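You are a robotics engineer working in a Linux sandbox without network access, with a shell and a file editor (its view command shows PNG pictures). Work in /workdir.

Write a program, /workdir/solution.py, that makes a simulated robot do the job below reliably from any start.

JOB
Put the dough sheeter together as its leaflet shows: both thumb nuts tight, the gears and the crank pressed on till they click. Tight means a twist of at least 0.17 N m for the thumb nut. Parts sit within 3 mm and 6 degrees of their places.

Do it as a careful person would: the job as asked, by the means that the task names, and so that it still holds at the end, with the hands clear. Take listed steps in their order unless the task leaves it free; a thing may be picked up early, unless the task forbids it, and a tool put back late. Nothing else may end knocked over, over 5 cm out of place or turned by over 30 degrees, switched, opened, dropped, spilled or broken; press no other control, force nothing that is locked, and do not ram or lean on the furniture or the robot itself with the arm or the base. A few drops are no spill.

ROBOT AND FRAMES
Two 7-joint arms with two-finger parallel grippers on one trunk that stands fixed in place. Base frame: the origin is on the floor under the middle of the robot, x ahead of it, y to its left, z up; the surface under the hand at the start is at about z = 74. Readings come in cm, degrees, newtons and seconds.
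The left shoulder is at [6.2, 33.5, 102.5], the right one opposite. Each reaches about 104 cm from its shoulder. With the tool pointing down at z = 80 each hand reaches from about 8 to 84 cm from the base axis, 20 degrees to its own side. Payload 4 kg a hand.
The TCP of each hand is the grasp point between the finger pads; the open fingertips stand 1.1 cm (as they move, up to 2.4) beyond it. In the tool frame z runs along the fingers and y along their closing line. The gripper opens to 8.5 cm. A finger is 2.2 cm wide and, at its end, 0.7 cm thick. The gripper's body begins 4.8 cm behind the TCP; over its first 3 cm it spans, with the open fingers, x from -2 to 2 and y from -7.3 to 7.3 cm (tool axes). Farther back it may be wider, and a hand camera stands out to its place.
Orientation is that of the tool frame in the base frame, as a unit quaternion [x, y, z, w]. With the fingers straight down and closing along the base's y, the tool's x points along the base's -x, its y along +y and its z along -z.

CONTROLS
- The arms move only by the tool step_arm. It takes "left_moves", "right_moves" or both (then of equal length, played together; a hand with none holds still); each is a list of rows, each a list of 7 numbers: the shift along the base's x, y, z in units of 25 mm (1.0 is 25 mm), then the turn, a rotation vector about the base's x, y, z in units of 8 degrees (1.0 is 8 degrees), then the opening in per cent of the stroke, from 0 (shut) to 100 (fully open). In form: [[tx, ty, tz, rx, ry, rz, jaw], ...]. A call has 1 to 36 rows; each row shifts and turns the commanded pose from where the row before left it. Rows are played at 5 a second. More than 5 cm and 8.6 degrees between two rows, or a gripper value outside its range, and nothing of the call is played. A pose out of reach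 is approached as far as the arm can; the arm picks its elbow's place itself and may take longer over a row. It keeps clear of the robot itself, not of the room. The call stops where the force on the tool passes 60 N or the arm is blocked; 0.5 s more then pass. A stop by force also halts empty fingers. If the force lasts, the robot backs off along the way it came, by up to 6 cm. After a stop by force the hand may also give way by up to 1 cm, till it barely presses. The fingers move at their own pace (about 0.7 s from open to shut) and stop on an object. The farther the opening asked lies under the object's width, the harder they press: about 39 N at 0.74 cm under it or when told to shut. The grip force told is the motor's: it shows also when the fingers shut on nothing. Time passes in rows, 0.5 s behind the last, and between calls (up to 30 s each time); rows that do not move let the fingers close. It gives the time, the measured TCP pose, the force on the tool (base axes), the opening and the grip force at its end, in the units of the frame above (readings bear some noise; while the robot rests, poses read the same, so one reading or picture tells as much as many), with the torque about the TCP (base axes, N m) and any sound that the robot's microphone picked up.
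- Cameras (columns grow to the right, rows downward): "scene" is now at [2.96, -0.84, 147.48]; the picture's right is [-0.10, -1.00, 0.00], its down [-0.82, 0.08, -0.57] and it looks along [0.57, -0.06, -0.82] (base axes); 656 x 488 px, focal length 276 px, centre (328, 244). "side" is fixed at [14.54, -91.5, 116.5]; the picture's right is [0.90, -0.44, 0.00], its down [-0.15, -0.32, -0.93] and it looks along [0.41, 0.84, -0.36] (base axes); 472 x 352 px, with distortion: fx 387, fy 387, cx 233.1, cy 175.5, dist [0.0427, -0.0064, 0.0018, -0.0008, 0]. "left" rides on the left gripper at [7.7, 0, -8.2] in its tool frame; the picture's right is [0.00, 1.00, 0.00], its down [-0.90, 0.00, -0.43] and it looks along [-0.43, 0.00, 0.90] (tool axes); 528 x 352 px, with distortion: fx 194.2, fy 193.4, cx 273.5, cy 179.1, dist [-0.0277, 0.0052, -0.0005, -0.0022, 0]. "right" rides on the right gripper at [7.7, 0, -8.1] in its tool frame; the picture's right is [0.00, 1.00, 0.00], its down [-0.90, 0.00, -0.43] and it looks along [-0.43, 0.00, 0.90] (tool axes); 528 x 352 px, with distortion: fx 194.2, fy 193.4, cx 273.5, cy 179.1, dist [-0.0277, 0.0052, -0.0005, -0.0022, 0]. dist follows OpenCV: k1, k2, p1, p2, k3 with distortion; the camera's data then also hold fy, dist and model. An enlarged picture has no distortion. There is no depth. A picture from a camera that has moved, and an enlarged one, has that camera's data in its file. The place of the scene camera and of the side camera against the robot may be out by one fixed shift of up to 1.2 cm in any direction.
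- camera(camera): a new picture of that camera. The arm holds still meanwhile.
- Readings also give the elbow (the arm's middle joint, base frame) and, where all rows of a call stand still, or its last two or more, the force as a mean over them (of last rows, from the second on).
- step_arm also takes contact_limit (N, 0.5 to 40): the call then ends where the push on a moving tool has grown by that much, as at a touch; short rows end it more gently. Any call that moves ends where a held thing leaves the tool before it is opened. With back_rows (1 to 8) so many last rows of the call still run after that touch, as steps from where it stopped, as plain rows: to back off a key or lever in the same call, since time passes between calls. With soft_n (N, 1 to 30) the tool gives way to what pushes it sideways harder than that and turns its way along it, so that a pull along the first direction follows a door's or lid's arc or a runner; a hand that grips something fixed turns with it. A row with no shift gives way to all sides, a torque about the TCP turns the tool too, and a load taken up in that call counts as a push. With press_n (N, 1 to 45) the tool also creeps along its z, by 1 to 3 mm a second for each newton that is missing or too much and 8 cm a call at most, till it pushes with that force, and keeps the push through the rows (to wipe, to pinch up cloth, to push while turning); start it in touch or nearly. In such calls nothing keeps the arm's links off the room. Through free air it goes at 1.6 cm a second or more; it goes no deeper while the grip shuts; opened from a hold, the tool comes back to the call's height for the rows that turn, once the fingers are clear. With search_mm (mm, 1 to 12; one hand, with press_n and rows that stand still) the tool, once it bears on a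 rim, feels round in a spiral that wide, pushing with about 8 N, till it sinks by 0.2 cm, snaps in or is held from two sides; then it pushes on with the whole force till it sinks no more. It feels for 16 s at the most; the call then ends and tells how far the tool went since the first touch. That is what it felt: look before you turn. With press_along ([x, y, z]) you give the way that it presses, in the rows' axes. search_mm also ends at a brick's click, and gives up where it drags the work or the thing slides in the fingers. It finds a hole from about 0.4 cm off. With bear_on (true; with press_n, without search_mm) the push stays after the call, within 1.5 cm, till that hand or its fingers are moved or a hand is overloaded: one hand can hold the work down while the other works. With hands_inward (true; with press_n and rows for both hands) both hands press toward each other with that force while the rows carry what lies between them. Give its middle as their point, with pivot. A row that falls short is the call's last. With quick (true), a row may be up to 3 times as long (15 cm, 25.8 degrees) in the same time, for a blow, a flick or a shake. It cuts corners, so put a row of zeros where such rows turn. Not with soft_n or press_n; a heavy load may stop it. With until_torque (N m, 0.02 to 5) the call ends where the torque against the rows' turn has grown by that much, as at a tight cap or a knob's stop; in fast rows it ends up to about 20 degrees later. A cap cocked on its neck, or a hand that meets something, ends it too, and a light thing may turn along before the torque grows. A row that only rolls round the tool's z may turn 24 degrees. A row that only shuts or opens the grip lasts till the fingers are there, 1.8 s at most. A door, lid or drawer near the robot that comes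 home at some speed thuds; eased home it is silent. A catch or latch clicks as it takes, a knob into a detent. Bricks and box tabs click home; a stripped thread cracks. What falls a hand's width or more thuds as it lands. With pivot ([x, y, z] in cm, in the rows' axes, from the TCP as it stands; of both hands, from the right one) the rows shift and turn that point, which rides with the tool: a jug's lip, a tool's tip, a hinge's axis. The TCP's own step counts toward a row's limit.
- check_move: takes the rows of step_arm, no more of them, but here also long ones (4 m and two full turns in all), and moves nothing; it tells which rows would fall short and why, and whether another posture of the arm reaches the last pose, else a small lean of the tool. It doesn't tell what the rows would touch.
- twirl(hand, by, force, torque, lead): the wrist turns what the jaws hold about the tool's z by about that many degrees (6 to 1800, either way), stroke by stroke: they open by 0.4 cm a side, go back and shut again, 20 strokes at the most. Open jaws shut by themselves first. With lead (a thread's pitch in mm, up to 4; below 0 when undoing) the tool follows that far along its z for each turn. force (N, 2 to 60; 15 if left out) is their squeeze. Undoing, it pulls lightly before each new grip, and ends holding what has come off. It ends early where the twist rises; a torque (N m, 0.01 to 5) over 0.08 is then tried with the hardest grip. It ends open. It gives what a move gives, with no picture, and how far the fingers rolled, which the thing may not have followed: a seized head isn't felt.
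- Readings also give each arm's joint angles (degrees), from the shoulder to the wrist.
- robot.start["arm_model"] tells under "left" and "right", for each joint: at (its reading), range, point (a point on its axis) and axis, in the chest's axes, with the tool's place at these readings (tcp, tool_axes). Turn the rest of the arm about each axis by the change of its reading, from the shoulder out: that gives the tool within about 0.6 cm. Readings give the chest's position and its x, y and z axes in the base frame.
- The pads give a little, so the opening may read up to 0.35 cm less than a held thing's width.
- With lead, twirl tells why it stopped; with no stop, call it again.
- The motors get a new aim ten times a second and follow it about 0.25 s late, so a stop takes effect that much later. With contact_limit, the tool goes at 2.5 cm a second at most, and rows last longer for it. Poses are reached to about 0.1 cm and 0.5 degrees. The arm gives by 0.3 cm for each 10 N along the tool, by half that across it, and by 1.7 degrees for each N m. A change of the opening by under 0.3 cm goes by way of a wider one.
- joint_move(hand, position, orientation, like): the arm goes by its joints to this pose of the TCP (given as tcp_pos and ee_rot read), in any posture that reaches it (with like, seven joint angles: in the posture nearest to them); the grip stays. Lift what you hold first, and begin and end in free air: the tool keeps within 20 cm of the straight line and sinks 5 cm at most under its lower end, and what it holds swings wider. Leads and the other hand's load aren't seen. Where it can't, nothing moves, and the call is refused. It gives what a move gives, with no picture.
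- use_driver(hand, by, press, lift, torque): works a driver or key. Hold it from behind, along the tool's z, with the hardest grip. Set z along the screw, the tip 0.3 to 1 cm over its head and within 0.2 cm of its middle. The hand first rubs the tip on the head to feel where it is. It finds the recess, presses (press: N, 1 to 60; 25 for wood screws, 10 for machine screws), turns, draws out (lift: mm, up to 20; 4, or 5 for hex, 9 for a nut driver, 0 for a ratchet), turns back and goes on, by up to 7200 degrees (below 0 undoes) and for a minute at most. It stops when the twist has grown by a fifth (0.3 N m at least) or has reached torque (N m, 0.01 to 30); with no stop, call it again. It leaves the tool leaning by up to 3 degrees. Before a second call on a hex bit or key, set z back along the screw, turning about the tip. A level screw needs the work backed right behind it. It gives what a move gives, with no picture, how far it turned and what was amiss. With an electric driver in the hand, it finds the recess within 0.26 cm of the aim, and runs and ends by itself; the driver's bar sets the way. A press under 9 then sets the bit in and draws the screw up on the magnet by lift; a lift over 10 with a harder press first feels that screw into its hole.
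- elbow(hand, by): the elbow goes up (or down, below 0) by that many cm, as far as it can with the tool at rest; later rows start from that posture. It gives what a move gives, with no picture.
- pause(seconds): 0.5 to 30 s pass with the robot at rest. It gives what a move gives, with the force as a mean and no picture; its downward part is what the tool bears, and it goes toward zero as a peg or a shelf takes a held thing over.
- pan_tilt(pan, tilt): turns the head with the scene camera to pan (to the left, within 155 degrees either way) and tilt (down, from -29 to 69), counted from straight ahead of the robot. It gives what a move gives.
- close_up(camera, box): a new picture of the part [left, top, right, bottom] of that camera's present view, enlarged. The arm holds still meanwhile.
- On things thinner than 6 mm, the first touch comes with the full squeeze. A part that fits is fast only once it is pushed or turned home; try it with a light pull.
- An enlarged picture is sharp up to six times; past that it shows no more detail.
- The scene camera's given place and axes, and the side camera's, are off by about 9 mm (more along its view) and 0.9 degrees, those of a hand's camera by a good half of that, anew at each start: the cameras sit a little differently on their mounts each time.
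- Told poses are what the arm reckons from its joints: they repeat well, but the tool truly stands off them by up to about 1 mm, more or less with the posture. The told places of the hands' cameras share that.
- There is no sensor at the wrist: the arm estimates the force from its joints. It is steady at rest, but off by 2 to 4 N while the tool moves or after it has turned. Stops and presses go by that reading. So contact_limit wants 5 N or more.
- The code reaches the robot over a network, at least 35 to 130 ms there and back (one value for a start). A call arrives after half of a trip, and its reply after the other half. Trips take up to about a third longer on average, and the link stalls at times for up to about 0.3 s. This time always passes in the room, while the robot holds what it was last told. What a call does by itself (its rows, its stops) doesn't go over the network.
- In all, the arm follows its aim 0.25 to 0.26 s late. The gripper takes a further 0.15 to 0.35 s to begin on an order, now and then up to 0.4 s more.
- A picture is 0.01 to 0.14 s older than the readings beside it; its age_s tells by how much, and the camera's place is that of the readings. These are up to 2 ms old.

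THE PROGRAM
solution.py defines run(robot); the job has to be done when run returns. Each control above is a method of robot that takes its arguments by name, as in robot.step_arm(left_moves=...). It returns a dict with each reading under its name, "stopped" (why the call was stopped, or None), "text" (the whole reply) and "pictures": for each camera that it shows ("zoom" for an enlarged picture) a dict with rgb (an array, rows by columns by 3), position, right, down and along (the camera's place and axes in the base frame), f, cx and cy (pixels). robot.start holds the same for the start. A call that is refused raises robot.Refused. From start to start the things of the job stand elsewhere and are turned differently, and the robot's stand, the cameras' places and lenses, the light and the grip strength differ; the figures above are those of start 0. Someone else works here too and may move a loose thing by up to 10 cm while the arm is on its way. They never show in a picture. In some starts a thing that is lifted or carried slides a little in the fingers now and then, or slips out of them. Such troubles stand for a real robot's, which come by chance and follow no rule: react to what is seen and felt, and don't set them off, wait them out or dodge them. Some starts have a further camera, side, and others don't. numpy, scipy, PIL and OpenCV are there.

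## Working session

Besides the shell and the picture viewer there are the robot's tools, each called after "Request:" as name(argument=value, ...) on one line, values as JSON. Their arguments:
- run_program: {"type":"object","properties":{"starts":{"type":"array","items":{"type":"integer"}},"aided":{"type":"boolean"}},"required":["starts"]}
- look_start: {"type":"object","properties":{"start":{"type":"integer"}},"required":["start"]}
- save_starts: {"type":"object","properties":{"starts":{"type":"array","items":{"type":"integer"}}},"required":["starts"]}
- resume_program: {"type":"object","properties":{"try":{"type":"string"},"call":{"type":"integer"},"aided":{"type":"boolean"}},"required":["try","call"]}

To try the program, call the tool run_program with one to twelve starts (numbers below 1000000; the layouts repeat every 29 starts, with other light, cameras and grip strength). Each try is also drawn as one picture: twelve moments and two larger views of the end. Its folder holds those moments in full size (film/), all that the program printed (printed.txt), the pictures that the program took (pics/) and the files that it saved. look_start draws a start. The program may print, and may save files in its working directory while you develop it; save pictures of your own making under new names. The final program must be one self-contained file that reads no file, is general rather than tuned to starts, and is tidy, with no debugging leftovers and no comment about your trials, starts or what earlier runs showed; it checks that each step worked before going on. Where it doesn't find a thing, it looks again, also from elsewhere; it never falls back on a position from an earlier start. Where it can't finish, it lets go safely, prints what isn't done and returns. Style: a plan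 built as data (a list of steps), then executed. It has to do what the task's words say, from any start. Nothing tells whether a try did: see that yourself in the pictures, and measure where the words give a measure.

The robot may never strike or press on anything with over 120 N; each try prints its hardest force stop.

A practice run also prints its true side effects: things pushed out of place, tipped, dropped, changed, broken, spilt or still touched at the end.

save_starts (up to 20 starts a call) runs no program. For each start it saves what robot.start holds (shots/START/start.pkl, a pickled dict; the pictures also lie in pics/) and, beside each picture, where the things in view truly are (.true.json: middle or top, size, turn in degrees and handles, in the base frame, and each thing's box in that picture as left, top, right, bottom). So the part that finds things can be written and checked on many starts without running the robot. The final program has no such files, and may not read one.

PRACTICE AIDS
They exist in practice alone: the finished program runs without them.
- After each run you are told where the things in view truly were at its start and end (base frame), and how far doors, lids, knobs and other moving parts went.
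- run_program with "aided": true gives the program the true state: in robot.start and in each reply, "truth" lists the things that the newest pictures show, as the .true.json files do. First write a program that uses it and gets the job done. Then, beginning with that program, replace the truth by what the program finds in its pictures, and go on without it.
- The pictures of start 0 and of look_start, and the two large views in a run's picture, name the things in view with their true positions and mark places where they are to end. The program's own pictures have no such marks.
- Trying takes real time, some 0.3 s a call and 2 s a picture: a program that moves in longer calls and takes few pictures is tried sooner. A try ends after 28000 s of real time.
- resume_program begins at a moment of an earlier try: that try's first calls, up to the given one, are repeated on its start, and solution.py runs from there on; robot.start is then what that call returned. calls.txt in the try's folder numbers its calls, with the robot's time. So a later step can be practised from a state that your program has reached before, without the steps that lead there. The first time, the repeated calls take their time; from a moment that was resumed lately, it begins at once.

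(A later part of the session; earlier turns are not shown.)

```bash
cd /workdir && cat src/50_arm.py src/60_route.py src/65_robot.py
```

```text
# ---------------------------------------------------------------------------
# The robot's build
# ---------------------------------------------------------------------------

HANDS = ("left", "right")
STROKE = 8.5
DOWN = turn(180 * Y)
CAMERA_MOUNT = shift(7.7, 0, -8.1) @ turn(-25.5 * Y) @ turn(90 * Z)

# The left arm; the right one is its mirror image.
SHOULDER = np.array([6.0, 33.0, 102.5])
UPPER_ARM, FOREARM, WRIST = 42.08, 31.45, 30.95
JOINT_RANGE = np.array([(-150, 150), (-60, 110), (-90, 90), (14, 142), (-160, 160), (-113, 113), (-168, 168)])
MIRROR = {"left": np.eye(4), "right": np.diag([1.0, -1, 1, 1])}


def fingertip(opening):
    """How far the fingertips stand beyond the TCP."""
    return math.sqrt(5.75 ** 2 - (opening / 2 - 0.57) ** 2) - 3.3


def finger_solids(opening):
    y, z = opening / 2, fingertip(opening)
    knee, high = 6.4 + 0.14 * opening, -5.9 + 0.27 * opening
    return mirrored(1, [
        box(1.1, (y, y + 0.7), (z - 3.75, z)),
        box(0.7, (y + 0.7, y + 1.3), (z - 3.75, z - 0.6)),
        prism(0, 1.5, [(y + 0.7, z - 3), (y + 1.5, z - 3), (y + 3.2, z - 4.3), (y + 3.2, z - 5.6), (y, z - 5.6)]),
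        prism(0, 1.6, [(y + 1, z - 5.6), (y + 3.1, z - 5.2), (knee, high), (knee - 0.4, -9.5), (3, -10)]),
        prism(0, 2.05, [(y + 0.2, z - 3.8), (y + 1.5, z - 3.8), (2.4, -8), (0.6, -8)])])


@functools.cache
def fingers_shape(opening):
    return Shape([], bulk=finger_solids(opening))


@functools.cache
def hand_shape(opening):
    """The gripper with its camera and the wrist, in the tool's frame."""
    return Shape(finger_solids(opening) + [
        box(2, 3.9, (-8, -4.8)), lathe(2, (0, 0), [(-7.6, 3.4), (-9.5, 4.1), (-15, 4.1)], 12),
        box((-5.8, -3), 2.2, (-12.3, -8)), box((3, 10.2), 1.7, (-12, -7.7)), box((0, 8.3), 5.2, (-17.5, -13.7)),
        lathe(2, (0, 0), [(-15, 4.9), (-36, 4.9)], 12)], spacing=0.4)


def joints_for(hand, tools):
    """Joint angles, with the elbow up, for an array of tool poses."""
    tools = MIRROR[hand] @ np.asarray(tools) @ MIRROR[hand]
    x, y, z = np.moveaxis(tools[..., :3, 3] - WRIST * tools[..., :3, 2] - SHOULDER, -1, 0)
    out, swing = np.hypot(x, y), np.arctan2(y, x)
    bend = np.arccos(np.clip((out ** 2 + z ** 2 - UPPER_ARM ** 2 - FOREARM ** 2)
                             / (2 * UPPER_ARM * FOREARM), -1, 1))
    lean = np.arctan2(out, z) - np.arctan2(FOREARM * np.sin(bend), UPPER_ARM + FOREARM * np.cos(bend))
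    forearm = Rotation.from_euler("ZY", np.c_[swing.ravel(), (lean + bend).ravel()]).inv()
    rest = forearm.as_matrix().reshape(*x.shape, 3, 3) @ tools[..., :3, :3]
    way = np.where(rest[..., 0, 2] < -0.5 * abs(rest[..., 1, 2]), -1, 1)
    return np.degrees(np.stack([
        -swing, lean, 0 * x, bend, np.arctan2(way * rest[..., 1, 2], way * rest[..., 0, 2]),
        way * np.arccos(np.clip(rest[..., 2, 2], -1, 1)),
        np.arctan2(-way * rest[..., 2, 1], way * rest[..., 2, 0])], axis=-1))


def arm_at(hand, joints):
    """The elbow's place and the tool's pose at these joint angles."""
    a, b, c, d, e, f, g = joints
    elbow = pose(SHOULDER) @ turn(-a * Z) @ turn(b * Y) @ shift(z=UPPER_ARM) @ turn(c * Z)
    tool = (elbow @ turn(d * Y) @ shift(z=FOREARM) @ turn(e * Z) @ turn(f * Y)
            @ shift(z=WRIST) @ turn((g + 180) * Z))
    return (MIRROR[hand] @ elbow)[:3, 3], MIRROR[hand] @ tool @ MIRROR[hand]


def leeway(hand, tools):
    """How many degrees the tightest joint has left; below zero the pose is out of reach."""
    joints = joints_for(hand, tools)
    return np.minimum(joints - JOINT_RANGE[:, 0], JOINT_RANGE[:, 1] - joints).min(-1)


def followable(hand, path):
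    """Whether the arm can go along these poses without taking another posture."""
    jumps = abs(np.diff(joints_for(hand, path), axis=0))
    return leeway(hand, path).min() > 0 and jumps.max(initial=0) < 40


# ---------------------------------------------------------------------------
# Planning how to carry a part
# ---------------------------------------------------------------------------

CLEAR_HEIGHT = TABLE + 20.5
STAND_OFF = 8
LEAST_GAP = 0.12
STEEPEST_TILT = 62
BLOCKER_COST = 20


@dataclass
class Grasp:
    pose: np.ndarray        # of the tool, in the part's frame
    width: float
    cost: float


@dataclass
class Berth:
    """Where a part is taken from or brought to: equivalent poses, and the straight way out."""
    poses: list
    way: np.ndarray = field(default_factory=lambda: 3 * Z)
    mates: tuple = ()       # the things that the part is meant to touch on that way
    costs: np.ndarray = 0.0


@dataclass
class Visit:
    """How a hand calls at a berth. Both paths lead from the berth up into free air."""
    cost: float
    pose: np.ndarray = None
    opening: float = 0.0
    empty: list = None
    loaded: list = None
    blockers: list = field(default_factory=list)


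@dataclass
class Route:
    cost: float
    hand: str
    grasp: Grasp
    visits: list

    @property
    def blockers(self):
        return [thing for visit in self.visits for thing in visit.blockers]


def gap(shape, path, thing, cap=1.0):
    """The least distance, up to cap, between a thing and a shape that goes along a path."""
    other = thing.kind.shape
    path = inverse(thing.pose) @ np.asarray(path).reshape(-1, 4, 4)
    axes, places = path[:, :3, :3], path[:, None, :3, 3]
    near = shape.clearance(((other.middle - places) @ axes)[:, 0], other.radius + 2 * cap) < other.radius + cap
    if not near.any():
        return cap
    axes, places = axes[near], places[near]
    return min(other.clearance((shape.feelers @ axes.swapaxes(1, 2) + places).reshape(-1, 3), cap).min(),
               shape.clearance(((other.feelers - places) @ axes).reshape(-1, 3), cap).min())


def lowest(shape, where):
    return (shape.vertices @ where[2, :3]).min() + where[2, 3]


def between(start, end, stride=2.0, angle=8.0):
    """Poses on the straight way from start (left out) to end."""
    length, turned = distance(start, end)
    count = max(1, math.ceil(length / stride), math.ceil(turned / angle))
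    return [start @ nudge(difference(start, end) * k / count) for k in range(1, count + 1)]


def beyond(path, length):
    """The part of a path that lies at least so far from its first pose."""
    return [where for where in path if distance(path[0], where)[0] > length - 0.01]


def nearest(poses, where):
    return min(poses, key=lambda other: sum(distance(other, where)))


@functools.cache
def grasps(kind):
    found = []
    for grip, pitch in itertools.product(kind.grips, range(-180, 180, 15)):
        level = turn((heading(grip.axis) - 90) * Z) @ DOWN
        for rank, depth in enumerate(grip.depths):
            tool = pose(grip.point) @ turn(pitch * grip.axis) @ level @ shift(z=depth - fingertip(grip.width))
            if gap(hand_shape(grip.width + 0.1), tool @ shift(z=0.08), Thing(kind, np.eye(4))) > 0.02:
                found += [Grasp(tool @ flip, grip.width, grip.cost + 0.8 * rank) for flip in about(Z, 2)]
    return found


def climb(hand, tool, load=None):
    """Poses that lead up into free air, leaning outward where the arm's reach asks for it."""
    path = []
    while (min(lowest(fingers_shape(2), tool), lowest(load[0], tool @ load[1]) if load else math.inf)
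           < CLEAR_HEIGHT):
        tool = shift(z=2) @ tool
        outward = unit((tool[:3, 3] - apply(MIRROR[hand], SHOULDER)) * [1, 1, 0])
        for _ in range(5):
            if leeway(hand, tool) < 1:
                tool = turn_about(tool[:3, 3], 2 * np.cross(outward, Z)) @ tool
        path.append(tool)
    return path


def strain(hand, tools):
    """The cost of holding the tool so: it rises with tilt, and near the joints' ends."""
    tilt = np.degrees(np.arccos(np.clip(-tools[..., 2, 2], -1, 1)))
    spare, roll = leeway(hand, tools), joints_for(hand, tools)[..., 6]
    cost = (tilt / 22) ** 2 + np.maximum(1 - spare / 20, 0) ** 2 + abs(roll) / 500
    return np.where((spare > 0) & (tilt < STEEPEST_TILT), cost, np.inf)


def visit(hand, kind, grasp, where, berth, things):
    """Work out the paths to and from one pose of a berth, and what they cost."""
    tool, load, failed = where @ grasp.pose, (kind.shape, inverse(grasp.pose)), Visit(math.inf)
    openings = [round(min(grasp.width + extra, STROKE), 1) for extra in (1.5, 0.7)]
    if lowest(hand_shape(openings[1]), tool) < TABLE + 0.15:
        return failed
    things = sorted(things, key=lambda thing: np.linalg.norm(thing.middle - tool[:3, 3]) - thing.kind.shape.radius)
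    if any(not thing.loose and gap(hand_shape(openings[1]), tool, thing) < LEAST_GAP for thing in things):
        return failed
    room = [min(gap(hand_shape(opening), tool, thing) for thing in things) for opening in openings]
    opening = openings[int(room[0] < min(0.5, room[1] - 0.1))]
    empty = [tool] + between(tool, tool @ shift(z=-STAND_OFF), 1.4)
    empty += climb(hand, empty[-1])
    if not followable(hand, empty):
        return failed
    best = failed
    for way in [berth.way] + [4 * Z - 8 * tool[:3, 2]] * (not berth.mates and bool(tool[2, 2] > -0.95)):
        loaded = [tool] + between(tool, pose(way) @ tool, 1.4)
        loaded += climb(hand, loaded[-1], load)
        if not followable(hand, loaded):
            continue
        carried = np.array(loaded) @ load[1]
        leaning = carried[abs(carried[:, :3, :3] - where[:3, :3]).max((1, 2)) > 1e-3]
        result, least = Visit(0.0, where, opening, empty, loaded), 1.0
        for thing in things:
            space = gap(hand_shape(opening), empty + loaded[1:], thing)
            if thing in berth.mates:
                hits = gap(kind.shape, leaning, thing) < 0.3
            else:
                hits = gap(kind.shape, carried[0 if berth.mates else 1:], thing) < (0.3 if berth.mates else -0.1)
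            if space >= LEAST_GAP and not hits:
                least = min(least, space)
            elif thing.loose:
                result.blockers.append(thing)
            else:
                break
        else:
            result.cost = 4 * (1 - least) ** 2 + BLOCKER_COST * len(result.blockers) + (way is not berth.way)
            best = min(best, result, key=lambda option: option.cost)
            if not result.blockers:
                break
    return best


def best_route(kind, berths, things, hand_costs, choices=None):
    """The cheapest grasp that serves at all the berths, or None."""
    options, choices = [], choices or grasps(kind)
    held = np.array([grasp.pose for grasp in choices])
    for hand, hand_cost in hand_costs.items():
        strains = [strain(hand, np.array(berth.poses) @ held[:, None]) + berth.costs for berth in berths]
        options += [(hand_cost + grasp.cost + sum(row.min() for row in rows), hand, grasp, rows)
                    for grasp, *rows in zip(choices, *strains)]
    best, limit = None, math.inf
    for cost, hand, grasp, rows in sorted(options, key=lambda option: option[0]):
        if cost >= limit:
            break
        visits = []
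        for berth, row in zip(berths, rows):
            cost -= row.min()
            chosen = Visit(limit - cost)
            for k in np.argsort(row):
                if row[k] >= chosen.cost - 0.3:
                    break
                option = visit(hand, kind, grasp, berth.poses[k], berth, things)
                option.cost += row[k]
                chosen = min(chosen, option, key=lambda entry: entry.cost)
            if chosen.pose is None:
                break
            cost += chosen.cost
            visits.append(chosen)
        else:
            best, limit = Route(cost, hand, grasp, visits), cost - 0.3
    return best


# ---------------------------------------------------------------------------
# Working the robot
# ---------------------------------------------------------------------------

class Setback(Exception):
    """Something did not go as planned; the step may be tried again."""


class Missing(Setback):
    """A part is not where it was taken to be."""

    def __init__(self, thing, how):
        super().__init__(f"the {thing.kind.name} {how}")
        self.thing = thing


class Link:
    """The robot's controls, with its latest readings."""

    def __init__(self, robot):
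        self.robot, self.readings = robot, dict(robot.start)
        self.lenses, self.sounds = robot.start["pictures"], []

    def call(self, control, **arguments):
        try:
            reply = getattr(self.robot, control)(**arguments)
        except self.robot.Refused as refusal:
            raise Setback(f"{control} was refused: {refusal}") from refusal
        self.readings.update(reply)
        self.sounds += [reply["heard"]] if reply.get("heard") else []
        return reply

    def picture(self, camera, points, focal):
        """A picture of points (in the camera's frame), joined from enlargements at least that sharp."""
        lens = self.lenses[camera]
        size, centre = np.array(lens["rgb"].shape[1::-1]), np.array([lens["cx"], lens["cy"]])
        pixels = np.clip(points[:, :2] / np.maximum(points[:, 2:], 1) * lens["f"] + centre, 0, size)
        middle, extent = (pixels.min(0) + pixels.max(0)) / 2, np.maximum(np.ptp(pixels, axis=0), size / 6)
        counts = np.ceil(extent / size * focal / lens["f"]).astype(int)
        stride = size * (extent / counts / size).max()
        half = np.minimum(stride + 3, size) / 2
        reach = np.minimum(counts * stride, size) / 2 - stride / 2
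        middle = np.clip(middle, reach + stride / 2, size - reach - stride / 2)
        tiles = []
        for place in itertools.product(*map(np.linspace, middle - reach, middle + reach, counts)):
            place = np.clip(place, half, size - half)
            reply = self.call("close_up", camera=camera, box=np.r_[place - half, place + half].tolist())
            tiles.append(reply["pictures"]["zoom"])
        return joined(tiles)


def joined(tiles):
    """One picture made of enlargements that were taken from the same place."""
    focal = tiles[0]["f"]
    corners = np.array([(np.array([(0, 0), tile["rgb"].shape[1::-1]]) - [tile["cx"], tile["cy"]])
                        * focal / tile["f"] for tile in tiles])
    low, whole = corners[:, 0].min(0), None
    size = np.round(corners[:, 1].max(0) - low).astype(int).tolist()
    for tile, (corner, _) in zip(tiles, corners):
        scale = focal / tile["f"]
        whole = cv2.warpAffine(tile["rgb"], np.c_[scale * np.eye(2), corner - low + (scale - 1) / 2], size, whole,
                               borderMode=cv2.BORDER_REPLICATE if whole is None else cv2.BORDER_TRANSPARENT)
    return dict(tiles[-1], rgb=whole, f=focal, cx=-low[0], cy=-low[1])


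def told_pose(picture):
    axes = np.c_[picture["right"], picture["down"], picture["along"]]
    return pose(picture["position"], Rotation.from_matrix(axes).as_matrix())


class Head:
    def __init__(self, link):
        self.link, self.mount = link, Belief(np.eye(4), (0.9, 0.9, 1.3, 0.5, 0.5, 0.5))

    def look(self, points):
        self.link.call("pan_tilt", pan=0, tilt=60)
        camera = told_pose(self.link.call("camera", camera="scene")["pictures"]["scene"])
        picture = self.link.picture("scene", apply(inverse(camera), points), 1300)
        return View(picture, Belief(told_pose(picture)), self.mount)


class Hand:
    """One arm with its gripper and its camera."""

    def __init__(self, link, name):
        self.link, self.name = link, name
        self.aim, self.opening, self.way_out = self.tool, STROKE, []
        self.mount = Belief(CAMERA_MOUNT, (0.5,) * 6)
        self.rest = MIRROR[name] @ shift(30, 60, 105) @ turn(-90 * Z) @ DOWN @ MIRROR[name]
        self.held = self.grasp = self.hold = None     # the thing, how it was taken, and its pose in the tool

    def reading(self, name):
        return np.array(self.link.readings[f"{self.name}_{name}"], float)

    @property
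    def tool(self):
        return pose(self.reading("tcp_pos"), Rotation.from_quat(self.reading("ee_rot")).as_matrix())

    @property
    def joints(self):
        return self.reading("joint angles")

    @property
    def width(self):
        return round(float(self.reading("grip_width")), 2)

    def check_hold(self, reply):
        if self.held and (self.width < 0.1 or "left the tool" in (reply["stopped"] or "")):
            thing, self.held = self.held, None
            thing.pose = self.tool @ self.hold
            raise Missing(thing, "slipped out of the fingers")

    def follow(self, path, stride=4.0, angle=8.0, **options):
        """Go straight from pose to pose; gives the reply of the last call."""
        poses = [self.aim]
        for goal in path:
            poses += between(poses[-1], goal, stride, angle)
        for first in range(0, len(poses) - 1, 36):
            pairs = list(itertools.pairwise(poses[first:first + 37]))
            rows = [np.r_[(b - a)[:3, 3] / 2.5, turn_of(b @ inverse(a)) / 8, 100 * self.opening / STROKE].tolist()
                    for a, b in pairs]
            reply = self.link.call("step_arm", **{f"{self.name}_moves": rows}, **options)
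            self.aim = pairs[-1][1]
            if "press_n" in options or "measured" in (reply["stopped"] or ""):
                self.aim = self.tool
            elif reply["stopped"]:
                on_the_way = [where for a, b in pairs for where in between(a, b, 0.03)]
                self.aim = min(on_the_way, key=lambda where: np.linalg.norm(where[:3, 3] - self.reading("tcp_pos")))
            self.check_hold(reply)
            if reply["stopped"]:
                break
        return reply

    def go(self, path, **options):
        """Follow a path that has to be free."""
        stopped = self.follow(path, **options)["stopped"]
        length, angle = distance(self.tool, path[-1])
        if stopped or length > 0.7 or angle > 3:
            self.aim = self.tool
            raise Setback(f"the {self.name} hand fell short: {stopped}")

    def set_jaws(self, opening):
        self.opening = opening
        self.follow([self.aim])

    def sweep_is_clear(self, stations, things):
        """Whether the hand and its load keep off the things when the joints go from station to station."""
        tools = np.array([arm_at(self.name, joints)[1] for a, b in itertools.pairwise(stations)
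                          for joints in np.linspace(a, b, 3 + int(abs(b - a).max() / 6))])
        bodies = [(hand_shape(STROKE), tools)]
        if self.held:
            bodies.append((self.held.kind.shape, tools @ self.hold))
        return all(gap(shape, path, thing, 1.5) > gap(shape, path[[0, -1]], thing, 1.5) - 0.2
                   for shape, path in bodies for thing in things)

    def travel(self, goal, things):
        """Go by the joints through free air, in an arc over the things if need be."""
        self.withdraw()
        start, end = self.joints, joints_for(self.name, goal)
        things = [thing for thing in things if thing is not self.held]
        up = -np.eye(7)[1]
        detours = ([], [(start + end) / 2 + 12 * up], [start + 12 * up, end + 12 * up],
                   [start + 28 * up, end + 28 * up])
        detour = next((stops for stops in detours if self.sweep_is_clear([start, *stops, end], things)), None)
        if detour is None:
            raise Setback(f"the {self.name} hand has no free way")
        for where, joints in [(arm_at(self.name, stop)[1], stop) for stop in detour] + [(goal, end)]:
            reply = self.link.call("joint_move", hand=self.name, position=where[:3, 3].tolist(), like=joints.tolist(),
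                                   orientation=Rotation.from_matrix(where[:3, :3]).as_quat().tolist())
            self.aim = self.tool if reply["stopped"] else where
            self.check_hold(reply)
            if reply["stopped"]:
                raise Setback(f"the {self.name} hand was stopped: {reply['stopped']}")

    def withdraw(self):
        """Go up into free air, by what is left of the planned way out."""
        path, self.way_out = self.way_out, []
        if path:
            nearest = np.argmin([distance(self.aim, where)[0] for where in path])
            self.follow(path[min(nearest + 1, len(path) - 1):])

    def look(self, points, focal=190):
        picture = self.link.picture(self.name, apply(inverse(self.tool @ self.mount.pose), points), focal)
        tool = pose(self.tool[:3, 3], (told_pose(picture) @ inverse(CAMERA_MOUNT))[:3, :3])
        view = View(picture, Belief(tool), self.mount)
        view.screens = [(fingers_shape(round(self.width, 1)), tool, 0.04)]
        return view

    def viewpoints(self, target, things):
        """Free poses from which the camera looks down at a point, the handiest first."""
        away = (CLEAR_HEIGHT + 12 - target[2])
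        tools = np.array([
            pose(target) @ turn(bearing * Z) @ turn(slant * Y) @ shift(z=away / math.cos(math.radians(slant)))
            @ turn((yaw - bearing) * Z) @ turn(15 * Y) @ DOWN @ pose(-CAMERA_MOUNT[:3, 3])
            for slant, bearing in [(0, 0), *itertools.product((20, 40), range(0, 360, 45))]
            for yaw in range(0, 360, 30)])
        costs = strain(self.name, tools) + np.linalg.norm(tools[:, :3, 3] - target, axis=1) / 5
        costs += abs(joints_for(self.name, tools) - self.joints).max(1) / 150
        return (tools[k] for k in np.argsort(costs) if np.isfinite(costs[k])
                and all(gap(hand_shape(STROKE), tools[k], thing, 2.0) >= 2 for thing in things))
```

```bash
cd /workdir && cat src/70_bench.py src/80_plan.py dev/wrap.py tools/build.py
```

```text
# ---------------------------------------------------------------------------
# Keeping track of the things
# ---------------------------------------------------------------------------

TABLE_LOW, TABLE_HIGH = np.array([18, -66]), np.array([88, 66])
LEAST_MERIT = 0.3
FLAT, TILTED = (1, 1, 0.06, 0.4, 0.4, 8), (1, 1, 0.8, 12, 12, 10)
STANDING = (0.6, 0.6, 0.06, 0.15, 0.15, 3)


def around(point, radius):
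    return point + box(radius, radius, radius)


def flattened(kind, where):
    """The nearest pose in which the thing can lie still, and whether that is its usual way."""
    ups = np.array([[symmetry[:3, :3] @ unit(up) for symmetry in kind.symmetries] for up in kind.ups])
    way, which = np.unravel_index((ups @ where[2, :3]).argmax(), ups.shape[:2])
    tip = Rotation.align_vectors([Z], [where[:3, :3] @ ups[way, which]])[0].as_rotvec(degrees=True)
    return turn_about(apply(where, kind.shape.middle), tip) @ where, way == 0


def on_table(where):
    return shift(*where[:2, 3], TABLE) @ turn(heading(where[:, 0]) * Z)


def best_fit(view, shape, guesses, screens):
    """Fit each guess of (pivot, pose, spread about the pivot, handicap); gives the best share and pose."""
    results = []
    for pivot, where, spread, handicap in guesses:
        belief = Belief(pivot, spread)
        sighting = Sighting(view, shape, [belief, Belief(inverse(pivot) @ where)], screens)
        share, _ = fit([sighting], [belief], [reach for reach in (0.6, 0.25, 0.12) if reach <= 2.5 * spread[0]])
        results.append((share - handicap, share, sighting.placed()))
    return max(results, key=lambda result: result[0])[1:]


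class Bench:
    """What is known of the things on the table."""

    def __init__(self):
        self.things, self.frame = [], Thing(FRAME, None, np.eye(4))
        self.missed = []        # things as they were last seen, before they went missing
        self.ground = []        # places where something has been seen to lie on the table

    @property
    def machine(self):
        return [thing for thing in self.things if thing.seat is not None]

    def others(self, *left_out):
        return [thing for thing in self.things if thing not in left_out]

    def screens(self, *left_out):
        return [(thing.kind.shape, thing.pose, 0.03) for thing in self.others(*left_out)]

    def loose(self, kind):
        return [thing for thing in self.things if thing.kind is kind and thing.loose]

    def place_frame(self, where):
        if self.frame not in self.things:
            self.things.append(self.frame)
        for thing in self.machine:
            thing.pose = where @ thing.seat

    def find_frame(self, search, low, high):
        """Search for the frame with all that is on it; tells whether it was found."""
        solids = [apply(thing.seat, solid) for thing in self.machine[1:] for solid in thing.kind.shape.solids]
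        kind = replace(FRAME, shape=Shape(FRAME.shape.solids + solids, spacing=0.4)) if solids else FRAME
        found = search.find(kind, [], low, high)
        if self.frame.pose is not None:
            places = [pose(offset) @ on_table(self.frame.pose) for offset in grid((-1.5, 0, 1.5), (-1.5, 0, 1.5), [0])]
            found += [search.judge(kind, where, search.masks[None].astype(np.float32), []) for where in places]
        merit, where = max(found, key=lambda entry: entry[0], default=(0, None))
        if merit > LEAST_MERIT:
            self.place_frame(where)
        return merit > LEAST_MERIT

    def add_found(self, search, kind, low, high, levels=(0,), ignored=()):
        """Search for the things of a kind that are not known yet; tells whether any was found."""
        missing = kind.count - sum(thing.kind is kind for thing in self.things)
        found = [Thing(kind, where) for merit, where in
                 search.find(kind, self.things + list(ignored), low, high, missing, levels) if merit > LEAST_MERIT]
        self.things += found
        self.ground += [thing.middle[:2] for thing in found if thing.loose]
        return bool(found)

    def track_frame(self, view):
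        """Fit the frame, with all that is on it, to a view; tells whether it is still about there."""
        belief = Belief(on_table(self.frame.pose), STANDING)
        share, _ = fit([Sighting(view, thing.kind.shape, [belief, Belief(thing.seat)], self.screens(thing))
                        for thing in self.machine], [belief])
        if share > LEAST_MERIT:
            self.place_frame(belief.pose)
        return share > LEAST_MERIT

    def track_hold(self, view, hand):
        """Fit the held part to a view; it may have slid or turned between the pads."""
        tool, thing = view.carrier.pose, hand.held
        guesses = [(tool, tool @ hand.hold, (0.2, 0.15, 0.08, 1, 3, 1), 0)]
        guesses += [(tool, tool @ shift(x, 0, z) @ turn(pitch * Y) @ hand.hold, (0.6, 0.15, 0.6, 3, 15, 3), 0.05)
                    for x, z, pitch in grid((-0.8, 0, 0.8), (-0.6, 0, 0.6), (-20, 0, 20))]
        share, thing.pose = best_fit(view, thing.kind.shape, guesses, self.screens(thing))
        if share > LEAST_MERIT:
            hand.hold = inverse(tool) @ thing.pose
        thing.pose = tool @ hand.hold

    def settle(self, view, thing):
        """Fit a loose thing to a close view, lying flat unless the view speaks against it."""
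        kind, eye = thing.kind, view.pose[:3, 3]
        flat, usual = flattened(kind, thing.pose)
        ray, guesses = (eye - thing.middle) / (eye - thing.middle)[2], []
        for rank, level in enumerate(dict.fromkeys([kind.racked * usual, 0])):
            move = pose(ray * (TABLE + level - lowest(kind.shape, flat)))
            guesses += [(move @ pose(thing.middle), move @ flat @ phase, FLAT, 0.02 * rank) for phase in kind.phases]
        guesses += [(pose(thing.middle), turn_about(thing.middle, tip) @ thing.pose, TILTED, 0.08)
                    for tip in grid((-18, 0, 18), (-18, 0, 18), [0])]
        share, where = best_fit(view, kind.shape, guesses, self.screens(thing))
        if share > LEAST_MERIT:
            thing.pose = where
        return share

    def study(self, view, thing):
        """Find a loose thing anew in a close view, and its neighbours with it; gives how well it fits."""
        search = Search(view)
        if view.contains(view.pixels(self.frame.middle)):
            self.track_frame(view)
        for other in self.others(thing, *self.machine):
            if view.contains(view.pixels(other.middle)) and other.kind is not LEAFLET:
                merit, where = search.judge(other.kind, other.pose, search.tint_map(other.kind, []),
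                                            self.screens(other))
                other.pose = where if merit > LEAST_MERIT + 0.1 else other.pose
        kind, others = thing.kind, self.others(thing)
        found = search.find(kind, others, thing.middle[:2] - 4, thing.middle[:2] + 4, 1, (0, 0.6, 1.6, 3))
        found.append(search.judge(kind, thing.pose, search.tint_map(kind, others), self.screens(thing)))
        merit, where = max(found, key=lambda entry: entry[0])
        if merit < LEAST_MERIT / 2:
            return 0
        thing.pose = where
        return self.settle(view, thing)

    def seat_miss(self, view, thing, seats, way):
        """Fit a part that has been let go; gives how far and by what angle it is off the nearest seat."""
        kind, frame = thing.kind, self.frame.pose
        guesses = [(frame @ seat, frame @ seat @ phase, (0.1, 0.1, 0.05, 1, 1, 1), 0)
                   for seat in seats for phase in kind.phases]
        guesses += [(where, where, (0.6, 0.6, 0.6, 10, 10, 10), 0.25)
                    for where in [thing.pose] + [pose(out * unit(way)) @ frame @ seats[0] for out in (0, 0.8, 1.6)]]
        share, where = best_fit(view, kind.shape, guesses, self.screens(thing))
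        if share < LEAST_MERIT:
            return math.inf, math.inf
        thing.pose = where
        return min((distance(frame @ seat @ phase, where) for seat in seats for phase in kind.phases), key=sum)

    def free_spots(self, thing, up):
        """Poses in which a thing can be set down that way up, with room round it."""
        def cells(points):
            return np.round(2 * (np.asarray(points)[..., :2] - TABLE_LOW)).astype(np.int32)

        free = np.full(cells(TABLE_HIGH)[::-1], 1, np.uint8)
        taken = [apply(other.pose, other.kind.shape.vertices) for other in self.others(thing)]
        for outline in taken + [apply(self.frame.pose, box((-12, 24), 10, 0))]:
            cv2.fillConvexPoly(free, cv2.convexHull(cells(outline)), 0)
        room = np.minimum(cv2.distanceTransform(free, cv2.DIST_L2, 3) / 2, 6)
        room *= cv2.fillConvexPoly(np.zeros_like(free), cv2.convexHull(cells(self.ground)), 1)
        places = grid(*[np.arange(a, b, 2) for a, b in zip(TABLE_LOW, TABLE_HIGH)], [TABLE])
        ways = [yaw @ resting(thing.kind, up) for yaw in yaws(thing.kind, up, 30)]
        rooms = np.array([sample(room, cells(places[:, None] + apply(way, thing.kind.shape.feelers[::4]))).min((1, 2))
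                          for way in ways]).T
        merits = rooms.max(1) - np.linalg.norm((places - [45, 0, TABLE]) / [10, 20, 1], axis=1)
        spots = []
        for _ in range(8):
            k = np.where(rooms.max(1) > 1, merits, -np.inf).argmax()
            spots += [pose(places[k]) @ way for way, space in zip(ways, rooms[k]) if space > 1]
            merits[np.linalg.norm(places - places[k], axis=1) < 9] = -np.inf
        return spots


# ---------------------------------------------------------------------------
# The job, in the leaflet's order
# ---------------------------------------------------------------------------

@dataclass(eq=False)
class Step:
    """seat and way are in the frame's axes; the part comes in straight from seat + way."""
    text: str
    action: callable
    kind: Kind = None
    seat: tuple = None
    way: np.ndarray = None
    clicks: bool = False
    spins: bool = False     # the part may sit turned any way about its shaft

    @property
    def seats(self):
        return [pose(self.seat) @ way for way in (about(X, 24) if self.spins else self.kind.symmetries)]


PLAN = [
    Step("find the frame and the parts", Fitter.survey),
    Step("make room round the frame", Fitter.make_room),
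    Step("lay the scraper in the base's channel", Fitter.fit, SCRAPER, (0, 0, 1.45), 2.5 * Z),
    Step("lay the steel roller in the lower slots", Fitter.fit, STEEL_ROLLER, (0, 0, 7.2), 3.5 * Z),
    Step("slide a bearing block in at the gear end", Fitter.fit, BLOCK, (9.8, 0, 8.2), 7.5 * Z),
    Step("slide a bearing block in at the plain end", Fitter.fit, BLOCK, (-9.8, 0, 8.2), 7.5 * Z),
    Step("lay the blue roller on the blocks", Fitter.fit, BLUE_ROLLER, (0, 0, 11.46), 5 * Z),
    Step("set a feed shelf on the pins of the studs' side", Fitter.fit, SHELF, (0, 6, 8.58), 2.2 * Z),
    Step("set a feed shelf on the pins of the other side", Fitter.fit, SHELF, (0, -6, 8.58), 2.2 * Z),
    Step("set a bearing cap on the gear end", Fitter.fit, CAP, (9.8, 0, 12.26), 4.5 * Z),
    Step("set a bearing cap on the plain end", Fitter.fit, CAP, (-9.8, 0, 12.26), 4.5 * Z),
    Step("lay the tie bar over the studs", Fitter.fit, TIE_BAR, (0, 2.7, 15.27), 3.8 * Z),
    Step("put a thumb nut on the gear end's stud", Fitter.fit, NUT, (9.8, 2.7, 16.8), 2.3 * Z),
    Step("screw the gear end's thumb nut tight", Fitter.screw, NUT, (9.8, 2.7, 16.07), Z),
    Step("put a thumb nut on the plain end's stud", Fitter.fit, NUT, (-9.8, 2.7, 16.8), 2.3 * Z),
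    Step("screw the plain end's thumb nut tight", Fitter.screw, NUT, (-9.8, 2.7, 16.07), Z),
    Step("press the brass gear on the steel roller", Fitter.fit, BRASS_GEAR, (11.7, 0, 7.2), 4.8 * X, clicks=True),
    Step("press the black gear on the blue roller", Fitter.fit, BLACK_GEAR, (11.7, 0, 11.46), 2.6 * X, clicks=True),
    Step("stand the gear guard in its pocket", Fitter.fit, GUARD, (12.05, 0, 4.0), 10.7 * Z),
    Step("press the crank on the steel roller", Fitter.fit, CRANK, (13.28, 0, 7.2), 2.8 * X, clicks=True, spins=True),
]


def run(robot):
    fitter, left = Fitter(robot), list(PLAN)
    while left and fitter.carry_out(left[0]):
        print("Done:", left.pop(0).text)
    fitter.stand_down()
    for step in left:
        print("NOT DONE:", step.text)
# ---- development wrapper: logs, overlays, saved state ----
import pickle, time, os, traceback, io
np.set_printoptions(precision=2, suppress=True, linewidth=200)
_G = globals(); _log = None; _F = None; _n = [0]; _truth = {}
_TN = {'frame': 'sheeter frame', 'scraper': 'roller scraper', 'crank': 'crank handle'}
def log(*a):
    if _log: print('%6.1f' % _F.link.readings['time'], *a, file=_log, flush=True)
_K = {k.name: k for k in KINDS + [FRAME]}
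class _P(pickle.Pickler):
    def persistent_id(s, o):
        if isinstance(o, Kind): return ('kind', o.name)
        if isinstance(o, type) and _G.get(o.__name__) is o and o.__module__ == Kind.__module__: return ('class', o.__name__)
        if _F and o is _F.link.robot: return ('robot', 0)
class _U(pickle.Unpickler):
    robot = None
    def persistent_load(s, p): return _K[p[1]] if p[0] == 'kind' else _G[p[1]] if p[0] == 'class' else s.robot
def _dump(o, f): _P(open(f, 'wb')).dump(o)
def _load(f, robot=None):
    u = _U(open(f, 'rb')); u.robot = robot; return u.load()
def _vget(s): return {k: v for k, v in s.__dict__.items() if k != 'smooth'}
def _vset(s, d):
    View.__init__(s, dict(rgb=d['rgb'], f=1, cx=0, cy=0), None, None); s.__dict__.update(d)
View.__getstate__, View.__setstate__ = _vget, _vset
def _err(thing):
    c = [t for t in _truth.get('now', []) if t['name'] == _TN.get(thing.kind.name, thing.kind.name)]
    if not c: return ''
    m = apply(thing.pose, (3.95, 5, 0)) if thing.kind is CRANK else thing.middle
    t = min(c, key=lambda t: np.linalg.norm(m - t['centre']))
    return 'ERR %s tilt %s' % (m - t['centre'], t['tilt'])
def _where(thing):
    w = thing.pose
    return '%s yaw %.1f up %s low %.2f' % (thing.middle, heading(w[:, 0]), w[2, :3], lowest(thing.kind.shape, w) - TABLE)
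def overlay(view, bench, things, label):
    im = view.rgb[:, :, ::-1].copy(); sc = max(1, 700 / im.shape[1]); im = cv2.resize(im, None, fx=sc, fy=sc, interpolation=cv2.INTER_CUBIC); sh = []
    for t in things:
        s = Sighting(view, t.kind.shape, [Belief(t.pose)], bench.screens(t)); s.search(0.12); m = s.matches(0.05)[1]
        sh.append((m @ s.lengths, s.lengths.sum()))
        for p, k in zip(s.pixels, m):
            cv2.circle(im, tuple(int(a) for a in np.round(((p + .5) * sc - .5) * 16)), 12, (0, 255, 0) if k > 0.25 else (255, 0, 255), -1, cv2.LINE_AA, 4)
    a, b = np.sum(sh, 0) if sh else (0, 0)
    cv2.putText(im, '%s %.2f' % (label, a / max(b, 1)), (5, 18), 0, 0.6, (255, 0, 0), 2)
    return im, '%.2f/%.0f' % (a / max(b, 1), b)
def _watch(name):
    inner = getattr(Bench, name)
    def outer(self, view, *a, **k):
        if not _log: return inner(self, view, *a, **k)
        _n[0] += 1; n = _n[0]; t0 = time.process_time()
        _dump((self, view, a, k, _truth.get('now')), 'dbg/%03d_%s.pkl' % (n, name))
        before = self.frame.pose if name == 'track_frame' else a[0].hold if name == 'track_hold' else a[0].pose
        r = inner(self, view, *a, **k); dt = time.process_time() - t0
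        t = self.frame if name == 'track_frame' else a[0].held if name == 'track_hold' else a[0]
        im, sh = overlay(view, self, self.machine if t is self.frame else [t], '%d %s %s' % (n, name, t.kind.name))
        cv2.imwrite('dbg/%03d_%s.jpg' % (n, name), im)
        d = difference(inverse(a[0].hold), inverse(before)) if name == 'track_hold' else difference(before, t.pose)
        log('  #%d %s %s %s d%s' % (n, name, t.kind.name, sh, d), np.array(r) if name == 'seat_miss' else _where(t) if name in ('settle', 'study') else '', _err(t), '%.1fs' % dt)
        return r
    setattr(Bench, name, outer)
for _m in ('track_frame', 'track_hold', 'settle', 'study', 'seat_miss'): _watch(_m)
_add = Bench.add_found
def _add2(self, search, kind, *a, **k):
    n0 = len(self.things); t0 = time.process_time()
    if _log and not hasattr(search, 'n'):
        _n[0] += 1; search.n = _n[0]; _dump((self, search.view, (kind,) + a, k, _truth.get('now')), 'dbg/%03d_add_found.pkl' % search.n)
    r = _add(self, search, kind, *a, **k)
    if _log:
        log('  #%d found %s' % (search.n, kind.name), *['%s %s' % (t.middle, _err(t)) for t in self.things[n0:]], '%.1fs' % (time.process_time() - t0))
        if kind is KINDS[-1] or self.missed or len(self.machine) > 1: cv2.imwrite('dbg/%03d_add_found.jpg' % search.n, overlay(search.view, self, self.things, '%d seek %s' % (search.n, kind.name))[0])
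    return r
Bench.add_found = _add2
_ff = Bench.find_frame
def _ff2(self, search, *a):
    if _log: _n[0] += 1; _dump((self, search.view, a, {}, _truth.get('now')), 'dbg/%03d_find_frame.pkl' % _n[0])
    r = _ff(self, search, *a)
    if _log:
        im, sh = overlay(search.view, self, self.machine, '%d frame' % _n[0]); cv2.imwrite('dbg/%03d_find_frame.jpg' % _n[0], im); log('  #%d find_frame' % _n[0], r, sh, _err(self.frame) if r else '')
    return r
Bench.find_frame = _ff2
_call = Link.call
def _call2(self, control, **a):
    self.count = getattr(self, 'count', 0) + 1
    r = _call(self, control, **a)
    if 'truth' in r and control in ('close_up', 'camera'):
        old = _truth.get('now', []) if _truth.get('n') == self.count - 1 else []
        _truth.update(now=old + r['truth'], n=self.count)
    h = a.get('hand') or ('left' if 'left_moves' in a else 'right' if 'right_moves' in a else None)
    opts = {k: v for k, v in a.items() if k in ('contact_limit', 'press_n', 'search_mm', 'until_torque', 'by', 'soft_n')}
    if h and (r['stopped'] or r.get('heard') or set(opts) - {'contact_limit'}):
        log('    c%d' % self.count, control, h, opts, r[h + '_tcp_pos'], 'F', r[h + '_wrist_force'], 'T', r[h + '_torque'], 'w', r[h + '_grip_width'], (r['stopped'] or '').split('; the commanded')[0][:150], r.get('heard') or '', r.get('fingers rolled', ''))
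        if 'search_mm' in a and _G.get('VERBOSE'): log(r['text'])
    return r
Link.call = _call2
def _trace(cls, name, after):
    inner = getattr(cls, name)
    def outer(self, *a, **k):
        t0 = time.process_time(); r = None
        try:
            r = inner(self, *a, **k); return r
        finally:
            if _log: log(' ', name, after(self, r, *a), '%.1fs' % (time.process_time() - t0))
    setattr(cls, name, outer)
def _tilt(t): return np.degrees(np.arccos(np.clip(-t[2, 2], -1, 1)))
_trace(Fitter, 'route', lambda s, r, t, *a: t.kind.name + (' %s cost %.1f w %.1f tilts %s open %s %s' % (r.hand, r.cost, r.grasp.width, [round(_tilt(v.empty[0])) for v in r.visits], [v.opening for v in r.visits], [b.kind.name for b in r.blockers] or '') if r else ' NONE'))
_trace(Fitter, 'pick', lambda s, r, t, *a: '%s %s w %.2f' % (t.kind.name, r, s.hand.width))
_trace(Fitter, 'set_down', lambda s, r, *a: str(s.hand.tool[:3, 3]))
_trace(Fitter, 'calibrate', lambda s, r, n: '%s %s frame %s %s' % (n, difference(CAMERA_MOUNT, s.hands[n].mount.pose), _where(s.bench.frame), _err(s.bench.frame)))
_trace(Fitter, 'feel_home', lambda s, r, goal, *a: 'tool-goal in frame %s rot %s' % (s.bench.frame.pose[:3, :3].T @ (s.hand.tool - goal)[:3, 3], s.bench.frame.pose[:3, :3].T @ turn_of(s.hand.tool @ inverse(goal))))
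_print = print
def print(*a, **k):
    if 'file' not in k: log(*a)
    if 'file' in k or not str(a[0]).startswith(('Done', 'NOT DONE')): _print(*a, **k)
def run(robot):
    global _log, _F
    os.makedirs('dbg', exist_ok=True); _log = open('log.txt', 'w'); first = 0; t0 = time.time(); c0 = time.process_time()
    if _G.get('RESUME'):
        first = RESUME[1]; _F = _load('/workdir/runs/%s/dbg/state%d.pkl' % RESUME, robot)
    else: _F = Fitter(robot)
    ok = True
    try:
        for i, step in list(enumerate(PLAN))[first:_G.get('LAST', 99) + 1]:
            _dump(_F, 'dbg/state%d.pkl' % i); log('STEP %d call %d real %.0f cpu %.0f: %s' % (i, getattr(_F.link, 'count', 0), time.time() - t0, time.process_time() - c0, step.text))
            ok = _F.carry_out(step)
            if not ok: break
        _dump(_F, 'dbg/state%d.pkl' % (i + 1)); log('END call %d' % _F.link.count)
        if i == len(PLAN) - 1 or not ok: _F.stand_down()
    except Exception:
        ok = False; print(traceback.format_exc()[-900:])
    print('ALL DONE' if ok else 'FAILED', 'step', i, 'sim %.0f real %.0f cpu %.0f' % (_F.link.readings['time'], time.time() - t0, time.process_time() - c0))
import glob,sys
s=''.join(open(f).read() for f in sorted(glob.glob('/workdir/src/*.py')))
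if 'final' not in sys.argv:
    s+='\n\n'+'\n'.join(a for a in sys.argv[1:] if '=' in a)+'\n'+open('/workdir/dev/wrap.py').read()
open('/workdir/solution.py','w').write(s); compile(s,'solution.py','exec'); print(len(s.splitlines()),'lines')
```

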